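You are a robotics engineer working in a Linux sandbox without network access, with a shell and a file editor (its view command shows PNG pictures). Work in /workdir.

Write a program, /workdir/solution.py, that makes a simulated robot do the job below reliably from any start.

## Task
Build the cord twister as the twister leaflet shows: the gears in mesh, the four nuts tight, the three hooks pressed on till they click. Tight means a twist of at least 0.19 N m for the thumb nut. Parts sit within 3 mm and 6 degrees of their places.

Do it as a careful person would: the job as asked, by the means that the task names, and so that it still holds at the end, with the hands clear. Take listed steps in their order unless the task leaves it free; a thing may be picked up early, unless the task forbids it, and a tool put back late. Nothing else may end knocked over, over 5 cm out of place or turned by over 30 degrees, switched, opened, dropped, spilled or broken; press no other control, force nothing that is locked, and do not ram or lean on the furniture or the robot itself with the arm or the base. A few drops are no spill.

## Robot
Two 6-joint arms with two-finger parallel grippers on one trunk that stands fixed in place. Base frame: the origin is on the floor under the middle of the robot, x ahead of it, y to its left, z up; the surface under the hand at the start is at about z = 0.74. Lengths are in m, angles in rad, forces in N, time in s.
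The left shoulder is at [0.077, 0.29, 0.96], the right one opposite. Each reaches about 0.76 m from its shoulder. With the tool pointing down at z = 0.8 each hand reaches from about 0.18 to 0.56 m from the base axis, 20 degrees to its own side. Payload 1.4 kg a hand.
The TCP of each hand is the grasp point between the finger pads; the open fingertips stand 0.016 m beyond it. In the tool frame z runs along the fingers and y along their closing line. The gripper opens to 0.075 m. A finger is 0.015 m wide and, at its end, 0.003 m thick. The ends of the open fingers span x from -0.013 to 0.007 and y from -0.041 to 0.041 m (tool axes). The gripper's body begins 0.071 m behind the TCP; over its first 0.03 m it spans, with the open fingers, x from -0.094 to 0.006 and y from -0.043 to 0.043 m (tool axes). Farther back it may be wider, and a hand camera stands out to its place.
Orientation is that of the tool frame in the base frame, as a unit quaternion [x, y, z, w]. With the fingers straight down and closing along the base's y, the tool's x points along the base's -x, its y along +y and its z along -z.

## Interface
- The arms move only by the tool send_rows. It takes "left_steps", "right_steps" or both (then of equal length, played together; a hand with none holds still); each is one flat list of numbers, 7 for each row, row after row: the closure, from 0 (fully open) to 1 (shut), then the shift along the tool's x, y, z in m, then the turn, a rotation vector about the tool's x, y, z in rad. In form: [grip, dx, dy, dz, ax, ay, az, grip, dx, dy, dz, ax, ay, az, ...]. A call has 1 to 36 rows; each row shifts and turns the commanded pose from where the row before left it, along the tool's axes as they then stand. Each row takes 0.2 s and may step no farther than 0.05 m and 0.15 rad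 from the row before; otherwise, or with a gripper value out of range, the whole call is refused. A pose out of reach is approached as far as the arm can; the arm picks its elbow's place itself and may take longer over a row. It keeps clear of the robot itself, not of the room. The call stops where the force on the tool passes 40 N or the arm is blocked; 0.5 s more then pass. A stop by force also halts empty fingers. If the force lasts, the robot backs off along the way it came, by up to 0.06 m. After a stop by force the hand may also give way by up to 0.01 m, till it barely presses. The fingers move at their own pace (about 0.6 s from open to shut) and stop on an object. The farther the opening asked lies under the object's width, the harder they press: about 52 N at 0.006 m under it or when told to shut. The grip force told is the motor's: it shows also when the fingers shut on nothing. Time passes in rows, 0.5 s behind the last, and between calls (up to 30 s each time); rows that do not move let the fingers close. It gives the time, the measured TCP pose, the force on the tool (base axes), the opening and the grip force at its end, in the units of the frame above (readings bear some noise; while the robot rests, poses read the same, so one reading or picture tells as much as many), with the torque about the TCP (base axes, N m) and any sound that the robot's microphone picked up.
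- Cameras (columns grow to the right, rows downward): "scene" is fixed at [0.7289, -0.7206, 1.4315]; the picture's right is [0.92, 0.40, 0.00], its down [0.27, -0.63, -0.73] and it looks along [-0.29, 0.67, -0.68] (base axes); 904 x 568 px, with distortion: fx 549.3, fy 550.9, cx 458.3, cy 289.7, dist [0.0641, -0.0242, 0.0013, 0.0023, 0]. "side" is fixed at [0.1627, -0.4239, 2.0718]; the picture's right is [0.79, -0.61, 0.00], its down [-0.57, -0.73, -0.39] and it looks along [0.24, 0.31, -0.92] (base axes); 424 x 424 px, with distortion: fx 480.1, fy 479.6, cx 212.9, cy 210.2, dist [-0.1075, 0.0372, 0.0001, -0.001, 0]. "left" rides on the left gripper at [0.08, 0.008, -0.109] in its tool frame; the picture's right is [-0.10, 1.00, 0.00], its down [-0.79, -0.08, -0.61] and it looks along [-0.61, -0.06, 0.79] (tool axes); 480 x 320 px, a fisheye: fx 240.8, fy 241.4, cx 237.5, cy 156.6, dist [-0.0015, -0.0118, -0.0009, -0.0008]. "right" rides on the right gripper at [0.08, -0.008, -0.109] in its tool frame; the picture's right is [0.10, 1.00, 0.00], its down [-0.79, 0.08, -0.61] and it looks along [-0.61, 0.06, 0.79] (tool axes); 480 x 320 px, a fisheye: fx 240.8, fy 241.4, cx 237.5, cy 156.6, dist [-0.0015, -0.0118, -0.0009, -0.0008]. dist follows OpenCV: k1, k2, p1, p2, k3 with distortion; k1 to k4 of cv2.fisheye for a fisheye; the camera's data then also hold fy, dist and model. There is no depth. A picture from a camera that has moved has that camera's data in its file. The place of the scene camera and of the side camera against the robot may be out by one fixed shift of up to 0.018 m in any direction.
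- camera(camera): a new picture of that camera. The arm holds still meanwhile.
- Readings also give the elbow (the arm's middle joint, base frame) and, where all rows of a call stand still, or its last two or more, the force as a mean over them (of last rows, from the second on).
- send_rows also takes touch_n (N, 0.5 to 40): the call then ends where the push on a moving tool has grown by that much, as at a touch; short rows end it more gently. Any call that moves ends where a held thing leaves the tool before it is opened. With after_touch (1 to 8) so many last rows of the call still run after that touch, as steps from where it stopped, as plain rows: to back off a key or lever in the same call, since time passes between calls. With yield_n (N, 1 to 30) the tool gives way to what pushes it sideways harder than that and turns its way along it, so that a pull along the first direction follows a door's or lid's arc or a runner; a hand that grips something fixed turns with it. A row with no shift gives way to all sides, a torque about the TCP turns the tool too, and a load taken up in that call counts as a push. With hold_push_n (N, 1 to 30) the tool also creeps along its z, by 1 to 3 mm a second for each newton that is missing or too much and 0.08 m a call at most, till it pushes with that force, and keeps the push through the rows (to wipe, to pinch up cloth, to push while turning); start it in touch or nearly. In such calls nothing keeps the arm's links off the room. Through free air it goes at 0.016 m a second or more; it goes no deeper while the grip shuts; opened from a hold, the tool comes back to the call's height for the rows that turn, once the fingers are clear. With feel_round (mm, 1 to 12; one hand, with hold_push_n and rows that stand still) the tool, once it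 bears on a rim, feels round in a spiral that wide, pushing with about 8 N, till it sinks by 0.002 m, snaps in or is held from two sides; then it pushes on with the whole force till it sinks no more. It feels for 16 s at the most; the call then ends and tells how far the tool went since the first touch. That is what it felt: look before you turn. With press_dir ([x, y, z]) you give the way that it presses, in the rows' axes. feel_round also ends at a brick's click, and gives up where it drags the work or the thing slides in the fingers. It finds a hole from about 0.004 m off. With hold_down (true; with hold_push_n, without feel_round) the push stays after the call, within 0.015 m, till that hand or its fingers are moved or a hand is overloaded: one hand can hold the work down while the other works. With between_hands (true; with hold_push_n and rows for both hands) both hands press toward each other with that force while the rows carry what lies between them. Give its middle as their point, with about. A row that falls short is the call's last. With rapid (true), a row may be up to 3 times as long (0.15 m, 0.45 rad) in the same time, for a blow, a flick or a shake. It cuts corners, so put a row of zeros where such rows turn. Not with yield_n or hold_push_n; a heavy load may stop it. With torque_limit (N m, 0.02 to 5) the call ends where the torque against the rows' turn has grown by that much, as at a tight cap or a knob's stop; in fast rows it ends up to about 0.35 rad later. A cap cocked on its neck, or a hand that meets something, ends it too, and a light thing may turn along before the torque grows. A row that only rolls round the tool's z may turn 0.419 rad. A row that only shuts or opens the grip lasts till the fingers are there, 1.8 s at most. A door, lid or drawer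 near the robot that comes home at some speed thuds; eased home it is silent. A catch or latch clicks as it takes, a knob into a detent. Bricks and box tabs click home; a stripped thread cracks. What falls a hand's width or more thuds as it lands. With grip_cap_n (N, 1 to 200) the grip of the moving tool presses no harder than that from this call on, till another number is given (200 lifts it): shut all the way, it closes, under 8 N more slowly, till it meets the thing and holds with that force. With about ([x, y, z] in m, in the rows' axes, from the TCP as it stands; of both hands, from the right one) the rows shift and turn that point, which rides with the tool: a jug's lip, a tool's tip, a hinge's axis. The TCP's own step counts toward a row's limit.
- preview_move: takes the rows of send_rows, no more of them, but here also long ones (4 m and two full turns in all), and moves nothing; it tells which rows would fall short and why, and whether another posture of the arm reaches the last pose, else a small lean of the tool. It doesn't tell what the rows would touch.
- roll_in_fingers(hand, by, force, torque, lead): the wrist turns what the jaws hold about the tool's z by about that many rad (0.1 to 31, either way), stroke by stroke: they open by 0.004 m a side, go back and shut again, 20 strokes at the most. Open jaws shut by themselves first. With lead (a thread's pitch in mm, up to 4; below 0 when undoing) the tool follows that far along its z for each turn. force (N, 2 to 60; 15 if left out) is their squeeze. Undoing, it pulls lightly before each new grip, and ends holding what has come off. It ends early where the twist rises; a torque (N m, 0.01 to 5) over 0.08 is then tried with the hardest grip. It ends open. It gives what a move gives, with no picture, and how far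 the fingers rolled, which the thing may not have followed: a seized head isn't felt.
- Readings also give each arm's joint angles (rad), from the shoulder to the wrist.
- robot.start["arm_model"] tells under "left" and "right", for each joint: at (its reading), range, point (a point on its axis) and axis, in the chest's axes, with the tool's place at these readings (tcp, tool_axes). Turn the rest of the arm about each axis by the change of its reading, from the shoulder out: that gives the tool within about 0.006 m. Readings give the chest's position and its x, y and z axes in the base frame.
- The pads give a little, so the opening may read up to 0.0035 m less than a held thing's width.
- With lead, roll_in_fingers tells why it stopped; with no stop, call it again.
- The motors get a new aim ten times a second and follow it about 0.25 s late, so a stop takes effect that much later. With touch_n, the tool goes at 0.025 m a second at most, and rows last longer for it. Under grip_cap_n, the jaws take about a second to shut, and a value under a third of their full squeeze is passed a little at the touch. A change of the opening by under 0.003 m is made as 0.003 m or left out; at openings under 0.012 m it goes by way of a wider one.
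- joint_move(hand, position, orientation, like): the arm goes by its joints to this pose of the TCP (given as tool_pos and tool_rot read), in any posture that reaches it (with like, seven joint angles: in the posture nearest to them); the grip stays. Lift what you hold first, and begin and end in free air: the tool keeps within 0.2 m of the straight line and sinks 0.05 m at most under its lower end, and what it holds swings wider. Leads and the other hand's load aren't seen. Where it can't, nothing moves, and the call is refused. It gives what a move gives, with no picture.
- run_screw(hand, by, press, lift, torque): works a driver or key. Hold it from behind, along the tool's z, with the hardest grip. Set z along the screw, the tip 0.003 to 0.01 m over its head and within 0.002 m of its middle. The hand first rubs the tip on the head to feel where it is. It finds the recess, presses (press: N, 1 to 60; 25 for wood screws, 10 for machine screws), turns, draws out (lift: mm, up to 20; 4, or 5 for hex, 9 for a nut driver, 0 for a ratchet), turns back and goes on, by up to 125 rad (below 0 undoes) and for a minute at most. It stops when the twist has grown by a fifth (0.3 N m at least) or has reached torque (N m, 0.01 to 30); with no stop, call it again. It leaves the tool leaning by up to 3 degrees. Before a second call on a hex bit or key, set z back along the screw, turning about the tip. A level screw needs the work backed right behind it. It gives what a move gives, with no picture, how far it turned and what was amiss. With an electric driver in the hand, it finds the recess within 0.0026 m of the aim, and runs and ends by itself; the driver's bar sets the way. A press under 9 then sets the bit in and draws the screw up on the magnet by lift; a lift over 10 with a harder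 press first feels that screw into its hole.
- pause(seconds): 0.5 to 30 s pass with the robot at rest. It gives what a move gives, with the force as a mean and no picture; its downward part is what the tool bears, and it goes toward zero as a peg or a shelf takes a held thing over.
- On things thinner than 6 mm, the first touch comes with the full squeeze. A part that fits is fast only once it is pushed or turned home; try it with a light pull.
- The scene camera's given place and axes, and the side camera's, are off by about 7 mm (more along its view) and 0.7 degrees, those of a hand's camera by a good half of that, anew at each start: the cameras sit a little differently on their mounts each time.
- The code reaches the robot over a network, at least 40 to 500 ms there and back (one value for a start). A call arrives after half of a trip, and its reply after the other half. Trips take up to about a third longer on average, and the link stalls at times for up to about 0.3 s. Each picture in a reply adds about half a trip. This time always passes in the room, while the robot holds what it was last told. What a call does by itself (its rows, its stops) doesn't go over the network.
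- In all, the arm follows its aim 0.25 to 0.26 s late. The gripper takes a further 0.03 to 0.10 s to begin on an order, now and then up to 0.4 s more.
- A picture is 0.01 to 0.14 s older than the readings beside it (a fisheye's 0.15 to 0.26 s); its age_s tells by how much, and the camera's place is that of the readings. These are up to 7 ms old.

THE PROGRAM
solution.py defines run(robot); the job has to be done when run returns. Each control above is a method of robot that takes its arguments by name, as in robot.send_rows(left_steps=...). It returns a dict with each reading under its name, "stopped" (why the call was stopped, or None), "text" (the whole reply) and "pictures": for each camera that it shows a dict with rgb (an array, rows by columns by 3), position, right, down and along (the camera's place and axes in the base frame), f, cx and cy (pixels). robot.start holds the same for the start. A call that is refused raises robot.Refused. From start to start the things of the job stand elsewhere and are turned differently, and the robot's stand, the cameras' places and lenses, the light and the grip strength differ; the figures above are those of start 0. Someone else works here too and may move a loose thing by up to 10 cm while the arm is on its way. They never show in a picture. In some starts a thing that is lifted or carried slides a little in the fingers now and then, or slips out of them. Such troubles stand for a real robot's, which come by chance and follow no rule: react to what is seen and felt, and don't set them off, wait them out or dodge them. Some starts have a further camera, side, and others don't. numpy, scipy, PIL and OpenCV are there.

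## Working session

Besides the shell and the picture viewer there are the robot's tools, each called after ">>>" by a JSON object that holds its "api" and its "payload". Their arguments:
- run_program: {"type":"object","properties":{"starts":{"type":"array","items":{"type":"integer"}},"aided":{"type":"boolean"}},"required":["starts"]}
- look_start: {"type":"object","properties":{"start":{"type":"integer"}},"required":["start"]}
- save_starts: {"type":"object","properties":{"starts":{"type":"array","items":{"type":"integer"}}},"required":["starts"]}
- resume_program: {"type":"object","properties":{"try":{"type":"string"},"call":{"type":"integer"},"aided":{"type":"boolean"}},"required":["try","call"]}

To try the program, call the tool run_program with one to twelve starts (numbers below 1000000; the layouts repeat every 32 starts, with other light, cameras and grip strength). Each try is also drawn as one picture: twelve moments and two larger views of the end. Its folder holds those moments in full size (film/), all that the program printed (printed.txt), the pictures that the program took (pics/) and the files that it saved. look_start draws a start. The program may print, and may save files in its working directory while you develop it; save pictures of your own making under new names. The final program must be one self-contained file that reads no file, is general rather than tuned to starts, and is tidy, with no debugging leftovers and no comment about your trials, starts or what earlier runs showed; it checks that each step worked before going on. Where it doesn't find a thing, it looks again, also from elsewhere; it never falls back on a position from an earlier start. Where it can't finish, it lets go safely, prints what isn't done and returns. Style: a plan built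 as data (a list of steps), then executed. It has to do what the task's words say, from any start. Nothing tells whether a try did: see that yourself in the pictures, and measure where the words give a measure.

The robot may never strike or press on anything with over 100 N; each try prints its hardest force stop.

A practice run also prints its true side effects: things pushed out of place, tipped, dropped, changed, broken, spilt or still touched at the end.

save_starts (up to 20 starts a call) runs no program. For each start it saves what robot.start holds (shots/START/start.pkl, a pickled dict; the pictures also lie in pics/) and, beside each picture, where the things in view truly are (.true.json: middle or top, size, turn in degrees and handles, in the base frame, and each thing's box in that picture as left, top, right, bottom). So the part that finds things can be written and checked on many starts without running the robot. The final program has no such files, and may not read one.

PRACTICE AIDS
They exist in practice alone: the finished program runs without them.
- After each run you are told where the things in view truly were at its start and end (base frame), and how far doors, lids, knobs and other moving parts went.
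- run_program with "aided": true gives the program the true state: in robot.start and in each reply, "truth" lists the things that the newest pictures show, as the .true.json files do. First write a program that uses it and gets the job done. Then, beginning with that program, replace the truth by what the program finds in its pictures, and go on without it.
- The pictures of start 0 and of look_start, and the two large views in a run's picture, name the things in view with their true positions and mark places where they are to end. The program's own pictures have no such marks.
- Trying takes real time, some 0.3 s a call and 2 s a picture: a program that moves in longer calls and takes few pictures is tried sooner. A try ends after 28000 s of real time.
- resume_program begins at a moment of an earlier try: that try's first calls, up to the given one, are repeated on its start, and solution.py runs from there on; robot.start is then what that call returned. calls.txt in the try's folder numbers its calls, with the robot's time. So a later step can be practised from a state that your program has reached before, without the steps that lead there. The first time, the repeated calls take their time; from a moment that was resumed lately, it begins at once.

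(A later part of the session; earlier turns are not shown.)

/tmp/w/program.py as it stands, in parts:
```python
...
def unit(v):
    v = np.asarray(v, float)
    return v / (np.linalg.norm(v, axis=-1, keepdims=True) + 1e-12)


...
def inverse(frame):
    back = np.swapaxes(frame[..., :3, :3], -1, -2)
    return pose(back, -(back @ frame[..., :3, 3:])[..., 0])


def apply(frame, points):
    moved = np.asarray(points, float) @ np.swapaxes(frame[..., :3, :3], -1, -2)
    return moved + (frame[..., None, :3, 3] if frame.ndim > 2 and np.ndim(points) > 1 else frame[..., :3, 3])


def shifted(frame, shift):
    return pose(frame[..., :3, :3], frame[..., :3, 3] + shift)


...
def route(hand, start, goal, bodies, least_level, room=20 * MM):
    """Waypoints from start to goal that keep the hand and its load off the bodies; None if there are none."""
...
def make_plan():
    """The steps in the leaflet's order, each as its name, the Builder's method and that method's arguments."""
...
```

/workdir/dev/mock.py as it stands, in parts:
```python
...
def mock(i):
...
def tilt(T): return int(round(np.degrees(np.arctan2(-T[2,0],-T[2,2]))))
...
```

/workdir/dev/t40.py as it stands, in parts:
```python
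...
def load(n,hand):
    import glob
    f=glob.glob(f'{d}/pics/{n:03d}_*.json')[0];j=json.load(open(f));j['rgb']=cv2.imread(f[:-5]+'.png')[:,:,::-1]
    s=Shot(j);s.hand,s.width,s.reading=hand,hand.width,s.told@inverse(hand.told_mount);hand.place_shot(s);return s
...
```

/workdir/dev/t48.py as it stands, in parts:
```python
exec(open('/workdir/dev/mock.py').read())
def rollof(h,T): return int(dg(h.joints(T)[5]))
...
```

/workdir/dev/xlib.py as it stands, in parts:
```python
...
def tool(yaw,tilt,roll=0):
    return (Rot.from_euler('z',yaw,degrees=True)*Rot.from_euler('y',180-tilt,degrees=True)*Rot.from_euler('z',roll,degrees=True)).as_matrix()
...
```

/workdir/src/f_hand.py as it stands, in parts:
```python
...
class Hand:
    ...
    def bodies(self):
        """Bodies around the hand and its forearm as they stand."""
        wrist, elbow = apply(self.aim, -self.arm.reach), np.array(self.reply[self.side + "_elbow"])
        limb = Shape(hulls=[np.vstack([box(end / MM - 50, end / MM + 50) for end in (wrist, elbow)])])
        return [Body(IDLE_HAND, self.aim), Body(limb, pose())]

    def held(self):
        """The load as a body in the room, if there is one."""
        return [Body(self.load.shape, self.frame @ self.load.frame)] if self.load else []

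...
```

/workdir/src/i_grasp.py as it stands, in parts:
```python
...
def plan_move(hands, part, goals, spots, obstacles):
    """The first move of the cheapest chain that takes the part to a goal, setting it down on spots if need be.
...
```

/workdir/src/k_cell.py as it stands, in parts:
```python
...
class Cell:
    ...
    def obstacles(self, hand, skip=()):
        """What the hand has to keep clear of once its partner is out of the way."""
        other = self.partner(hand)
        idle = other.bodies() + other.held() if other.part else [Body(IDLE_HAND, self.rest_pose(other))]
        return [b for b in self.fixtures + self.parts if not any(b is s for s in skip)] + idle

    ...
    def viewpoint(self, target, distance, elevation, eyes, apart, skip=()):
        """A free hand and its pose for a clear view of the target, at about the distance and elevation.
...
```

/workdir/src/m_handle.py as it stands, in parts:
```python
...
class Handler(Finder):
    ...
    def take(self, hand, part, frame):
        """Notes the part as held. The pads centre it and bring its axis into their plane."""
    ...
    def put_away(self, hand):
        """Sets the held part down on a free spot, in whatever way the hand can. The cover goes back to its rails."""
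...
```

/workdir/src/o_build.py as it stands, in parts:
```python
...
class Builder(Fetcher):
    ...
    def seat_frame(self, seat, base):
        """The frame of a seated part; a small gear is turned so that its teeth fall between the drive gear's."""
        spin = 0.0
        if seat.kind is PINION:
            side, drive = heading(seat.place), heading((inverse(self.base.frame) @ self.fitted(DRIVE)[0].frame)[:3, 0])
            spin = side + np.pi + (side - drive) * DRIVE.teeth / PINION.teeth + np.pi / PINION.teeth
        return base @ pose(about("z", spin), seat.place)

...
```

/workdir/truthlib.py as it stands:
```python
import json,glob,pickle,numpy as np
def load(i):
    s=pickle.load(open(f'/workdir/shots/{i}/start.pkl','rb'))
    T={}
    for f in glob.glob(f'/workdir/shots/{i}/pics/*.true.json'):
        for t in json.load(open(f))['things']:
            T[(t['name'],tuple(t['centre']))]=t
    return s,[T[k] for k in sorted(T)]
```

```bash
cd /workdir && cat dev/off.py dev/rt.py && cat src/i_grasp.py
```

```text
import os;os.makedirs('/tmp/w',exist_ok=True);os.chdir('/tmp/w')
exec(open('/workdir/dev/rt.py').read())
def upright_crop(s,c,half,n=200,gamma=.75):
    w=unit(c-s.eye);r=unit(np.cross(w,UP));d=np.cross(w,r)
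    xs=np.linspace(-half,half,n);Y,X=np.meshgrid(xs,xs,indexing='ij')
    im=s.sample(s.pixels(c+X[...,None]*r+Y[...,None]*d),s.rgb,cv2.INTER_CUBIC)[:,:,::-1].copy()
    im=(255*(im/255.)**gamma).astype(np.uint8)
    cv2.putText(im,'%d'%np.degrees(np.arcsin(-w[2])),(2,12),0,.4,(0,255,255));return im
# dev runtime: exec'd by the dev solution.py
import glob,sys,pickle,os,time,types,traceback
sys.path[:0]=['/workdir']
_src=''.join(open(f).read() for f in sorted(glob.glob('/workdir/src/*.py')))
open('program.py','w').write(_src)
M=types.ModuleType('prog');sys.modules['prog']=M
exec(compile(_src,os.path.abspath('program.py'),'exec'),M.__dict__)
globals().update({k:v for k,v in M.__dict__.items() if not k.startswith('__')})
np.set_printoptions(precision=4,suppress=True,linewidth=200)
_log=open('log.txt','a')
def say(*a): print(*a,file=_log,flush=True)
def mm(v,n=1): return (np.asarray(v)*1e3).round(n)
def dg(v,n=1): return np.degrees(v).round(n)
def pdiff(a,b): d=difference(a,b);return f'{mm(d[:3])}mm {dg(d[3:])}deg'
T0=time.time()
class Spy:
    def __init__(s,robot,calls=0):
        s.r=robot;s.start=robot.start;s.Refused=robot.Refused;s.n=calls;s.truth={};s.last_truth=robot.start.get('truth');s.verbose=True
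    def __getstate__(s): return {'n':s.n}
    def __getattr__(s,name):
        if name.startswith('__') or name=='r': raise AttributeError(name)
        def call(**kw):
            if time.time()-T0>globals().get('LIMIT',2400): raise TimeoutError('LIMIT')
            r=getattr(s.r,name)(**kw);s.n+=1
            if r.get('truth') is not None: s.last_truth=r['truth']
            if name=='camera': say(f'#{s.n} camera',kw['camera'])
            else:
                h='left' if 'left_steps' in kw or kw.get('hand')=='left' else 'right'
                o={k:(np.round(v,3).tolist() if not isinstance(v,(str,bool)) else v) for k,v in kw.items() if not k.endswith('_steps')}
                extra=[l for l in r['text'].split('\n') if not l.startswith(('left_','right_','time','chest','truth')) and l.strip() and 'joints allow' not in l]
                say(f"#{s.n} t={r['time']:.1f} {name[:9]} {h[0]} {len(kw.get(h+'_steps',[]))//7} {o or ''} p={mm(r[h+'_tool_pos'])} F={r[h+'_contact_force']} T={r[h+'_ft_torque']} w={r[h+'_grip_width']*1e3:.1f} g={r[h+'_gripper_force']}",' | '.join(extra)[:400])
            return r
        return call
def _shot_get(s):
    d=dict(s.__dict__);[d.pop(k,None) for k in('image','slant','grain')];return d
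def _shot_set(s,d):
    s.__dict__.update(d);s.prepare()
M.Shot.__getstate__=_shot_get;M.Shot.__setstate__=_shot_set
class _P(pickle.Pickler):
    def persistent_id(s,o):
        if isinstance(o,Spy): return 'robot'
        if isinstance(o,(M.Shape,getattr(M,'Kind',M.Shape))):
            for k,v in M.__dict__.items():
                if v is o: return k
def dump(o,f): _P(open(f,'wb')).dump(o)
def undump(f,robot=None):
    class U(pickle.Unpickler):
        def persistent_load(s,k): return robot if k=='robot' else M.__dict__[k]
    return U(open(f,'rb')).load()
def checkpoint(cell,name):
    dump(cell,f'cp_{name}.pkl');say(f'== checkpoint {name} call {cell.robot.n}')
def draw(shot,bodies,z=3,others=(),centre=None,half=60,gamma=1):
    im=cv2.resize(shot.rgb[:,:,::-1],None,fx=z,fy=z,interpolation=cv2.INTER_CUBIC)
    if gamma!=1: im=(255*(im/255.)**gamma).astype(np.uint8)
    for k,b in enumerate(bodies):
        for u in shot.outline(b,others)[1]: cv2.circle(im,tuple(int(round(x)) for x in (u+.5)*z-.5),1,[(255,0,255),(0,255,255),(255,255,0)][k%3],-1)
    if centre is not None:
        u=shot.pixels(centre) if len(centre)==3 else np.array(centre,float)
        im=cv2.getRectSubPix(im,(int(2*half*z),int(2*half*z)),tuple(np.clip(np.round(u*z),0,np.array(im.shape[1::-1])-1)))
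    return im
from mont import mont
KINDS_BY={'drive gear':DRIVE,'small gear':PINION,'spacer':SLEEVE,'thumb nut':THUMB_NUT,'strand hook':STRAND_HOOK,'gear cover':LID}
_track=M.track;TRACKS=[];LASTT=[]
def _tr(body,shot,others=(),*a,**k):
    b,sc,sh=_track(body,shot,others,*a,**k);LASTT.append((b,sc));del LASTT[:-5]
    if VERBOSE[0]:
        name=[k for k,v in M.__dict__.items() if v is body.shape];name=name[0] if name else '?'
        n=len(TRACKS);TRACKS.append(0)
        say(f'    track{n} {name} sc {sc:.2f} sh {sh:.2f} moved {pdiff(b.frame,body.frame)} sd {mm(np.sqrt(np.diag(b.doubt))[:3])} at {mm(b.frame[:3,3])}')
        if VERBOSE[0]>1:
            os.makedirs('ov',exist_ok=True);half=min(200,int(max(body.shape.radius*1.3,.03)*240/np.linalg.norm(b.middle-shot.eye)))
            z=max(2,int(round(150/half)));im=draw(shot,[b],z,others,centre=b.middle,half=half,gamma=.75)
            cv2.imwrite(f'ov/{n:03d}.jpg',im)
    return b,sc,sh
VERBOSE=[0];M.track=_tr
def seed_truth(cell,T):
    for t in T:
        k=KINDS_BY[t['name']];R=about('z',np.radians(t['yaw']+(90 if k is LID else 0)))@about('y',np.radians(t['tilt']))
        cell.parts.append(Part(k,pose(R,np.array(t['centre'])-R@k.shape.middle),spread([.003,.003,.001],np.radians([.3,.3,3]))))
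def seat_frame(cell,x,y,z): return cell.base.frame@pose(place=np.array([x,y,z])*MM)
def klog(hand):
    q=hand.arm.joints(hand.reading);dq=hand.arm.joints(hand.command)-q
    _,J=jacobian(lambda s:difference(hand.arm.forward(q+s),hand.arm.forward(q)),np.zeros(6))
    tau=J.T@np.r_[hand.force,hand.reply[hand.side+'_ft_torque']]
    print(*dq,*tau,file=open('k.txt','a'))

# ---------------------------------------------------------------- grasps

SPARE_GAP = 10 * MM
FLIPPED = about("x", np.pi)


def pad_contact(points):
    """Which points (x, y, z in the tool's axes) lie between the finger pads."""
    x, z = points[..., 0] / MM, points[..., 2] / MM
    return (z < 15.5) & (z > -14) & (x < 6) & (x > np.interp(-z, -FINGER_CUTS[:, 0], FINGER_CUTS[:, 1]) + 1)


class Kind:
    """A kind of part, of which the kit has count.

    It shows on the chart's layer colour, at the height over the bench. holds are the round sections (bottom, top,
    diameter) that the fingers may pinch. tilts are those at which it lies on a flat top, leans those at which it may
    lean on an edge. rests maps the tilts at which it may be let go to the tilts at which it then lies. teeth is how
    often its outline repeats in a turn, 0 if it is round. meshes tells that its turn matters, and flips that both
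    ends are alike. proof is how well its outline has to fit the pictures.
    """

    def __init__(self, name, count, shape, colour, height, holds, tilts, leans=(), rests=(), teeth=0, meshes=False,
                 flips=False, proof=0.43):
        self.name, self.count, self.shape, self.colour, self.height = name, count, shape, colour, height * MM
        self.tilts, self.leans, self.rests = tilts, leans, dict(rests)
        self.teeth, self.meshes, self.flips, self.proof = teeth, meshes, flips, proof
        self.core = np.mean(holds[0][:2]) * MM * UP
        tables = [self.pinches(*np.array(hold) * MM) for hold in holds]
        self.grasps, self.widths, self.flaws = (np.concatenate(column) for column in zip(*tables))

    def pinches(self, bottom, top, width):
        """Tool poses in the part's axes that close along its y, with their widths and what each lacks in hold."""
        pads = np.array([(-4, 0, 0), (-2, 0, 5), (0, 0, 9), (0, 0, 12.5)]) * MM
        heights = np.linspace(bottom + 2 * MM, top - 2 * MM, 2 + int((top - bottom) / (7 * MM)))
        tilt, pad, height = grid(np.radians(np.arange(-180, 180, 5)), np.arange(len(pads)), heights)
        axes = tool_axes(0, tilt)
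        grasps = pose(axes, np.outer(height, UP) - (axes @ pads[pad][..., None])[..., 0])
        line = apply(inverse(grasps), np.outer(np.arange(bottom + 0.25 * MM, top, 0.5 * MM), UP))
        errors = 1.5 * MM * np.array([(1, 0, 0), (-1, 0, 0), (0, 0, 1), (0, 0, -1)])
        contact = np.min([pad_contact(line + error).sum(1) for error in errors], 0) * 0.5 * MM
        free = clearance(hand_balls(width + 4 * MM), grasps, [Body(self.shape, pose())])
        good = (contact > 1.9 * MM) & (free > 1.5 * MM)
        ahead = np.min([clearance(hand_balls(width + SPARE_GAP), shifted(grasps, 3 * MM * grasps[:, :3, :3] @ error),
                                  [Body(self.shape, pose())]) for error in unit(errors[:3])], 0)
        flaws = (1.5 * np.clip(1 - contact / (10 * MM), 0, 1) ** 2 + 0.5 * (pad == 3) + 0.1 * (pad == 2)
                 + 0.4 * np.clip(1 - ahead / (2 * MM), 0, 1))
        return grasps[good], np.full(good.sum(), width), flaws[good]


class Stances:
    """The ways in which the hands can hold a part at any of the given frames, each with a cost.

    The costs first count reach and height alone; check adds the nearness of obstacles.
    """

    def __init__(self, hands, kind, frames, grasps, widths):
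        self.hands, self.kind, self.frames = hands, kind, frames
        rise = frames[:, 2, :3] @ grasps[:, :3, :3].transpose(2, 1, 0)
        at, grasp = np.nonzero((rise[2] < -0.15) & (rise[0] < 0.7) & (abs(rise[1]) < 0.55))
        floors = np.minimum(apply(frames, kind.shape.skin)[..., 2].min(1), MAT_LEVEL).clip(TABLE_LEVEL)
        columns = []
        for k, hand in enumerate(hands):
            balls = hand.balls(20 * MM)
            balls = balls[ConvexHull(balls[:, :3]).vertices]
            for piece in np.array_split(np.arange(len(at)), 1 + len(at) // 20000):
                tools = frames[at[piece]] @ grasps[grasp[piece]]
                margin = hand.margin(tools)
                heights = tools[:, 2, 3:] + tools[:, 2, :3] @ balls[:, :3].T - balls[:, 3]
                room = np.minimum(heights.min(1) - TABLE_LEVEL, heights[:, balls[:, 2] > 0].min(1) - floors[at[piece]])
                good = (margin > 0.02) & (room > LEAST_ROOM)
                tools, piece = tools[good], piece[good]
                cost = (np.clip(1 - margin[good] / 0.4, 0, 1) ** 2 + 0.6 * (1 + tools[:, 2, 2])
                        + 2 * abs(tools[:, 2, 1]) + 0.05 * abs(hand.joints(tools)[:, 5]) + hand.staleness(tools))
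                columns.append((np.full(len(piece), k), at[piece], grasp[piece], tools, cost, crowding(room[good])))
        self.hand, self.at, self.grasp, self.tools, self.plain, crowded = map(np.concatenate, zip(*columns))
        self.widths, self.cost = widths[self.grasp], self.plain + crowded
        self.checked, self.ways = np.zeros(len(self.cost), bool), np.tile(UP, (len(self.cost), 1))

    def check(self, chosen, obstacles):
        """Finds the way in and out of the chosen stances, straight up or along the fingers, and their true costs."""
        own = [Body(self.kind.shape, pose())]
        for k, width in set(zip(self.hand[chosen], self.widths[chosen])):
            these = chosen[(self.hand[chosen] == k) & (self.widths[chosen] == width)]
            hand, tools = self.hands[k], self.tools[these]
            balls, bodies = hand.balls(width + SPARE_GAP), obstacles(hand)
            to_part = inverse(self.frames[self.at[these]])

            def scrapes(ways):
                return np.any([clearance(balls, to_part @ shifted(tools, s * MM * ways), own) < 1.5 * MM
                               for s in (6, 14, 24)], 0)

            ways = np.where(scrapes(UP)[:, None], -tools[:, :3, 2], UP)
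            path = [tools, shifted(tools, 15 * MM * UP), shifted(tools, HOVER * ways)]
            room = np.min([clearance(balls, frames, bodies) - extra * MM for frames, extra in zip(path, (0, 1, 3))], 0)
            blocked = (room < LEAST_ROOM) | scrapes(ways) | (hand.margin(path[2]) < 0.01)
            self.cost[these] = np.where(blocked, np.inf, self.plain[these] + crowding(room))
            self.checked[these], self.ways[these] = True, ways


HOVER, LEAST_ROOM = 35 * MM, 1.5 * MM


def crowding(room):
    return 2 * np.clip(1 - room / (6 * MM), 0, 1) ** 2


def spins(frame, start=0.0):
    return frame @ pose(about("z", start + np.radians(np.arange(0, 360, 10))))


def laid_on(shape, axes, spot):
    """The frame with these axes in which the shape stands on the spot."""
    middle, lowest = axes @ shape.middle, (shape.skin @ axes[2]).min()
    return pose(axes, spot - [middle[0], middle[1], lowest])


def resting_frames(kind, spot):
    """Frames in which the part may be let go on the spot, and a label of the pose that each one ends in."""
    frames, labels = [], []
    for (tilt, rest), sign, yaw in itertools.product(kind.rests.items(), (1, -1), range(0, 360, 20)):
        if tilt or sign > 0:
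            frames.append(laid_on(kind.shape, about("z", yaw * DEG) @ about("y", sign * tilt * DEG), spot))
            labels.append((*spot, rest, (yaw + 90 - 90 * sign) % 360 if rest % 180 else 0))
    return frames, labels


class Move:
    """One pick and put: the hand, its pose and way out at either end, and the part's frame at the far end."""

    def __init__(self, part, stances, pick, put, final, cost):
        self.hand, self.width = stances.hands[stances.hand[pick]], stances.widths[pick]
        self.pick, self.put, self.final, self.cost = stances.tools[pick], stances.tools[put], final, cost
        self.pick_way, self.put_way = stances.ways[pick], stances.ways[put]
        self.goal = self.put @ inverse(self.pick) @ part.frame


def plan_move(hands, part, goals, spots, obstacles):
    """The first move of the cheapest chain that takes the part to a goal, setting it down on spots if need be.

    goals are pairs of a frame and a cost. The search runs over poses of the part and grasps, linked by stances.
    """
    kind, axes = part.kind, part.frame[:3, :3]
    level = np.arctan2(-axes[2, 1], -axes[2, 0]) if abs(axes[2, 2]) < 0.99 else 0.0
    ends = [(frame, cost) for frame, cost in goals] + [(flipped(f, kind), cost) for f, cost in goals if kind.flips]
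    frames = [spins(frame, level) for frame in [part.frame] + [frame for frame, _ in ends]]
    extra = np.repeat([0] + [cost for _, cost in ends], 36)
    places = [0] * 36 + [1] * 36 * len(ends)
    phases = list(np.arange(len(places)) % (36 // np.gcd(36, kind.teeth))) if kind.meshes else [0] * len(places)
    names = {}
    for spot in spots:
        resting, labels = resting_frames(kind, spot)
        frames.append(np.array(resting).reshape(-1, 4, 4))
        places += [names.setdefault(label, 2 + len(names)) for label in labels]
    stances = Stances(hands, kind, np.concatenate(frames), kind.grasps, kind.widths)
    padding = np.zeros(len(places) - len(extra), int)
    place, extra, phase = (np.r_[column, padding][stances.at] for column in (places, extra, phases))
    _, grasp = np.unique((phase * 2 + stances.hand) * len(kind.grasps) + stances.grasp, return_inverse=True)
    flaws = kind.flaws[stances.grasp]

    def least(index, values):
        found = np.full(max(len(names) + 2, index.max(initial=0) + 1), np.inf)
        np.minimum.at(found, index, values)
        return found

    def spread_from(source, leave, arrive):
        """Least costs from the source pose to each stance's pose and grasp."""
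        at_pose = np.where(np.arange(len(names) + 2) == source, 0, np.inf)
        for _ in range(3 if spots else 1):
            in_hand = least(grasp, at_pose[place] + leave)
            at_pose = np.minimum(at_pose, least(place, in_hand[grasp] + arrive))
        return at_pose[place], in_hand[grasp]

    for _ in range(200):
        picks = np.where(place == 1, np.inf, stances.cost + flaws + 3 * (place > 1))
        puts = np.where(place == 0, np.inf, stances.cost + extra)
        before_pick, before_put = spread_from(0, picks, puts)
        after_put, after_pick = spread_from(1, puts, picks)
        through = np.minimum(before_pick + picks + after_pick, before_put + puts + after_put)
        best = through.min(initial=np.inf)
        if np.isinf(best):
            return None
        if np.all(stances.checked[through < best + 1e-6]):
            pick = np.where(place == 0, picks + after_pick, np.inf).argmin()
            put = np.where(grasp == grasp[pick], puts + after_put, np.inf).argmin()
            return Move(part, stances, pick, put, place[put] == 1, best)
        waiting = np.flatnonzero(~stances.checked & np.isfinite(through))
        stances.check(waiting[np.argsort(through[waiting])[:150]], obstacles)
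    return None


def flipped(frame, kind):
    return frame @ pose(FLIPPED, 2 * kind.shape.middle[2] * UP)


DRIVE = Kind("drive gear", 1, DRIVE_GEAR, "red", 30, [(43.2, 54.5, 15.8), (54.5, 68, 7.4), (34, 43.2, 53.5)],
             (0, 54, 133), (40, 68, 106, 120), {54: 54, 40: 54, 70: 54}, teeth=20)
PINION = Kind("small gear", 3, SMALL_GEAR, "detail", 16, [(20.8, 32.2, 15.8), (32.2, 50, 7.4)],
              (0, 39, 115), (25, 55, 98, 128), {39: 39, 55: 39}, teeth=12, meshes=True)
SLEEVE = Kind("spacer", 4, SPACER, "dark", 14, [(0, 35.5, 15.8)],
              (0, 90), (74,), {0: 0, 90: 90, 180: 180}, flips=True, proof=0.56)
THUMB_NUT = Kind("thumb nut", 4, NUT, "yellow", 8, [(6, 14, 24.8)],
                 (0, 46, 90, 180), (14, 30, 60, 75, 110, 135, 160), {0: 0, 12: 0, 50: 50, 65: 50, 90: 90, 100: 90},
                 proof=0.55)
STRAND_HOOK = Kind("hook", 3, HOOK, "detail", 8, [(0, 17, 17.4)],
                   (0, 90), (55, 73, 107), {0: 0, 12: 0, 90: 90}, teeth=1)
LID = Kind("cover", 1, COVER, "yellow", 12, [(4, 22.5, 21.6)], (0,), teeth=1, meshes=True, proof=0.55)
KINDS = (LID, DRIVE, PINION, THUMB_NUT, SLEEVE, STRAND_HOOK)


class Part(Body):
    """A part of the kit. seat is where it has been fitted, and unsure tells that it may have moved."""

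    def __init__(self, kind, frame, doubt):
        super().__init__(kind.shape, frame, doubt)
        self.kind, self.seat, self.unsure = kind, None, False
```

```bash
cd /workdir && cat > dev/t60.py <<'EOF'
exec(open('/workdir/dev/mock.py').read())
import sys
for i in map(int,sys.argv[1:]):
    c=mock(i);plan=M.make_plan()
    # pretend that gears and spacers are seated
    for name,act,*a in plan[3:11]:
        s=a[0];p=[p for p in c.parts if p.kind is s.kind and not p.seat][0];p.frame=c.seat_frame(s,c.base.frame);p.seat=s
    seat=plan[11][2];lid=[p for p in c.parts if p.kind is LID][0]
    t0=time.time();goal=c.seat_frame(seat,c.base.frame)
    m=plan_move(c.hands,lid,[(goal,0)],[],lambda h:c.obstacles(h,[lid]))
    if not m: print(i,'NO MOVE');continue
    h=m.hand;t1=time.time()
    h.command=h.reading=shifted(m.put,.03*UP);h.width=.02;c.take(h,lid,inverse(m.pick)@lid.frame)
    h.reply=dict(h.reply)
    tgt=apply(c.base.frame,seat.place+(seat.depth+.006)*UP);eye=apply(h.frame,h.mount[:3,3])
    try:
        o,f=c.viewpoint(tgt,.19+lid.shape.radius,40,[eye],75);e=apply(f,o.mount[:3,3])
        p=route(o,o.aim,f,c.fixtures+c.parts+h.bodies()+h.held(),c.level)
        s=f'dist {mm(np.linalg.norm(tgt-e),0)} elev {dg(np.arcsin(unit(e-tgt)[2]),0)} apart {dg(np.arccos(unit(e-tgt)@unit(eye-tgt)),0)} route {p is not None and len(p)}'
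    except Trouble as e: s=str(e)
    t2=time.time()
    c.set_down=lambda hand,tool,way:print('   down',mm(apply(inverse(c.base.frame),(tool@hand.load.frame)[:3,3]),0))
    print(i,m.hand.side,f'cost {m.cost:.1f} tilt {tilt(m.pick)}>{tilt(m.put)} {t1-t0:.1f}s',s,f'{t2-t1:.1f}s')
    if i<2: c.put_away(h)
EOF
for k in 0 1 2 3; do python dev/t60.py $(seq $k 4 31) > /tmp/t60_$k.txt 2>&1 & done; wait; cat /tmp/t60_*.txt; nproc; free -m
```

```text
0 right cost 0.3 tilt 25>25 0.4s dist 322.0 elev 38.0 apart 76.0 route 17 0.2s
   down [  35. -224.  -14.]
4 right cost 0.7 tilt 55>55 0.4s dist 292.0 elev 33.0 apart 104.0 route 18 0.4s
8 right cost 0.5 tilt 45>45 0.4s dist 292.0 elev 38.0 apart 95.0 route 17 0.2s
12 right cost 0.3 tilt 20>20 0.4s dist 322.0 elev 38.0 apart 79.0 route 17 0.2s
16 left cost 0.3 tilt 30>30 0.4s dist 292.0 elev 37.0 apart 88.0 route 21 0.2s
20 right cost 0.4 tilt 35>35 0.4s dist 292.0 elev 33.0 apart 86.0 route 17 0.3s
24 right cost 0.5 tilt 45>45 0.4s dist 292.0 elev 38.0 apart 97.0 route 17 0.1s
28 right cost 0.7 tilt 55>55 0.5s dist 292.0 elev 33.0 apart 104.0 route 18 0.4s
1 right cost 0.5 tilt 45>45 0.4s dist 292.0 elev 38.0 apart 97.0 route 17 0.1s
   down [  35. -224.  -14.]
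5 left cost 0.3 tilt 30>30 0.4s dist 292.0 elev 37.0 apart 89.0 route 22 0.2s
9 right cost 0.3 tilt 25>25 0.4s dist 322.0 elev 38.0 apart 77.0 route 17 0.2s
13 right cost 0.5 tilt 45>45 0.4s dist 292.0 elev 38.0 apart 96.0 route 17 0.2s
17 right cost 0.3 tilt 30>30 0.4s dist 292.0 elev 33.0 apart 80.0 route 18 0.2s
21 right cost 0.7 tilt 55>55 0.4s dist 292.0 elev 33.0 apart 104.0 route 18 0.4s
25 right cost 0.4 tilt 35>35 0.4s dist 292.0 elev 33.0 apart 86.0 route 17 0.3s
29 right cost 0.3 tilt 30>30 0.3s dist 322.0 elev 39.0 apart 82.0 route 19 0.2s
2 left cost 0.4 tilt 40>40 0.4s dist 292.0 elev 37.0 apart 86.0 route 21 0.1s
6 right cost 0.5 tilt 45>45 0.4s dist 292.0 elev 38.0 apart 95.0 route 17 0.2s
10 right cost 0.3 tilt 30>30 0.4s dist 292.0 elev 33.0 apart 79.0 route 18 0.1s
14 right cost 0.4 tilt 35>35 0.5s dist 292.0 elev 33.0 apart 86.0 route 17 0.2s
18 right cost 0.3 tilt 20>20 0.5s dist 322.0 elev 38.0 apart 79.0 route 17 0.2s
22 right cost 0.3 tilt 20>20 0.5s dist 322.0 elev 38.0 apart 78.0 route 17 0.2s
26 right cost 1.1 tilt 60>60 0.3s dist 292.0 elev 42.0 apart 107.0 route 20 0.5s
30 right cost 0.7 tilt 55>55 0.5s dist 292.0 elev 33.0 apart 106.0 route 18 0.3s
3 right cost 0.7 tilt 55>55 0.5s dist 292.0 elev 33.0 apart 104.0 route 18 0.3s
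7 right cost 0.4 tilt 35>35 0.4s dist 322.0 elev 39.0 apart 93.0 route 19 0.3s
11 right cost 0.7 tilt 55>55 0.4s dist 292.0 elev 33.0 apart 103.0 route 18 0.4s
15 right cost 0.7 tilt 55>55 0.4s dist 292.0 elev 33.0 apart 104.0 route 18 0.4s
19 right cost 0.7 tilt 55>55 0.5s dist 292.0 elev 33.0 apart 104.0 route 18 0.3s
23 right cost 0.4 tilt 35>35 0.4s dist 322.0 elev 39.0 apart 89.0 route 15 0.2s
27 right cost 0.4 tilt 40>40 0.5s dist 292.0 elev 33.0 apart 82.0 route 17 0.2s
31 right cost 0.4 tilt 35>35 0.3s dist 292.0 elev 33.0 apart 86.0 route 17 0.1s
2
               total        used        free      shared  buff/cache   available
Mem:            3984         402        3411          13         423        3582
Swap:              0           0           0
```

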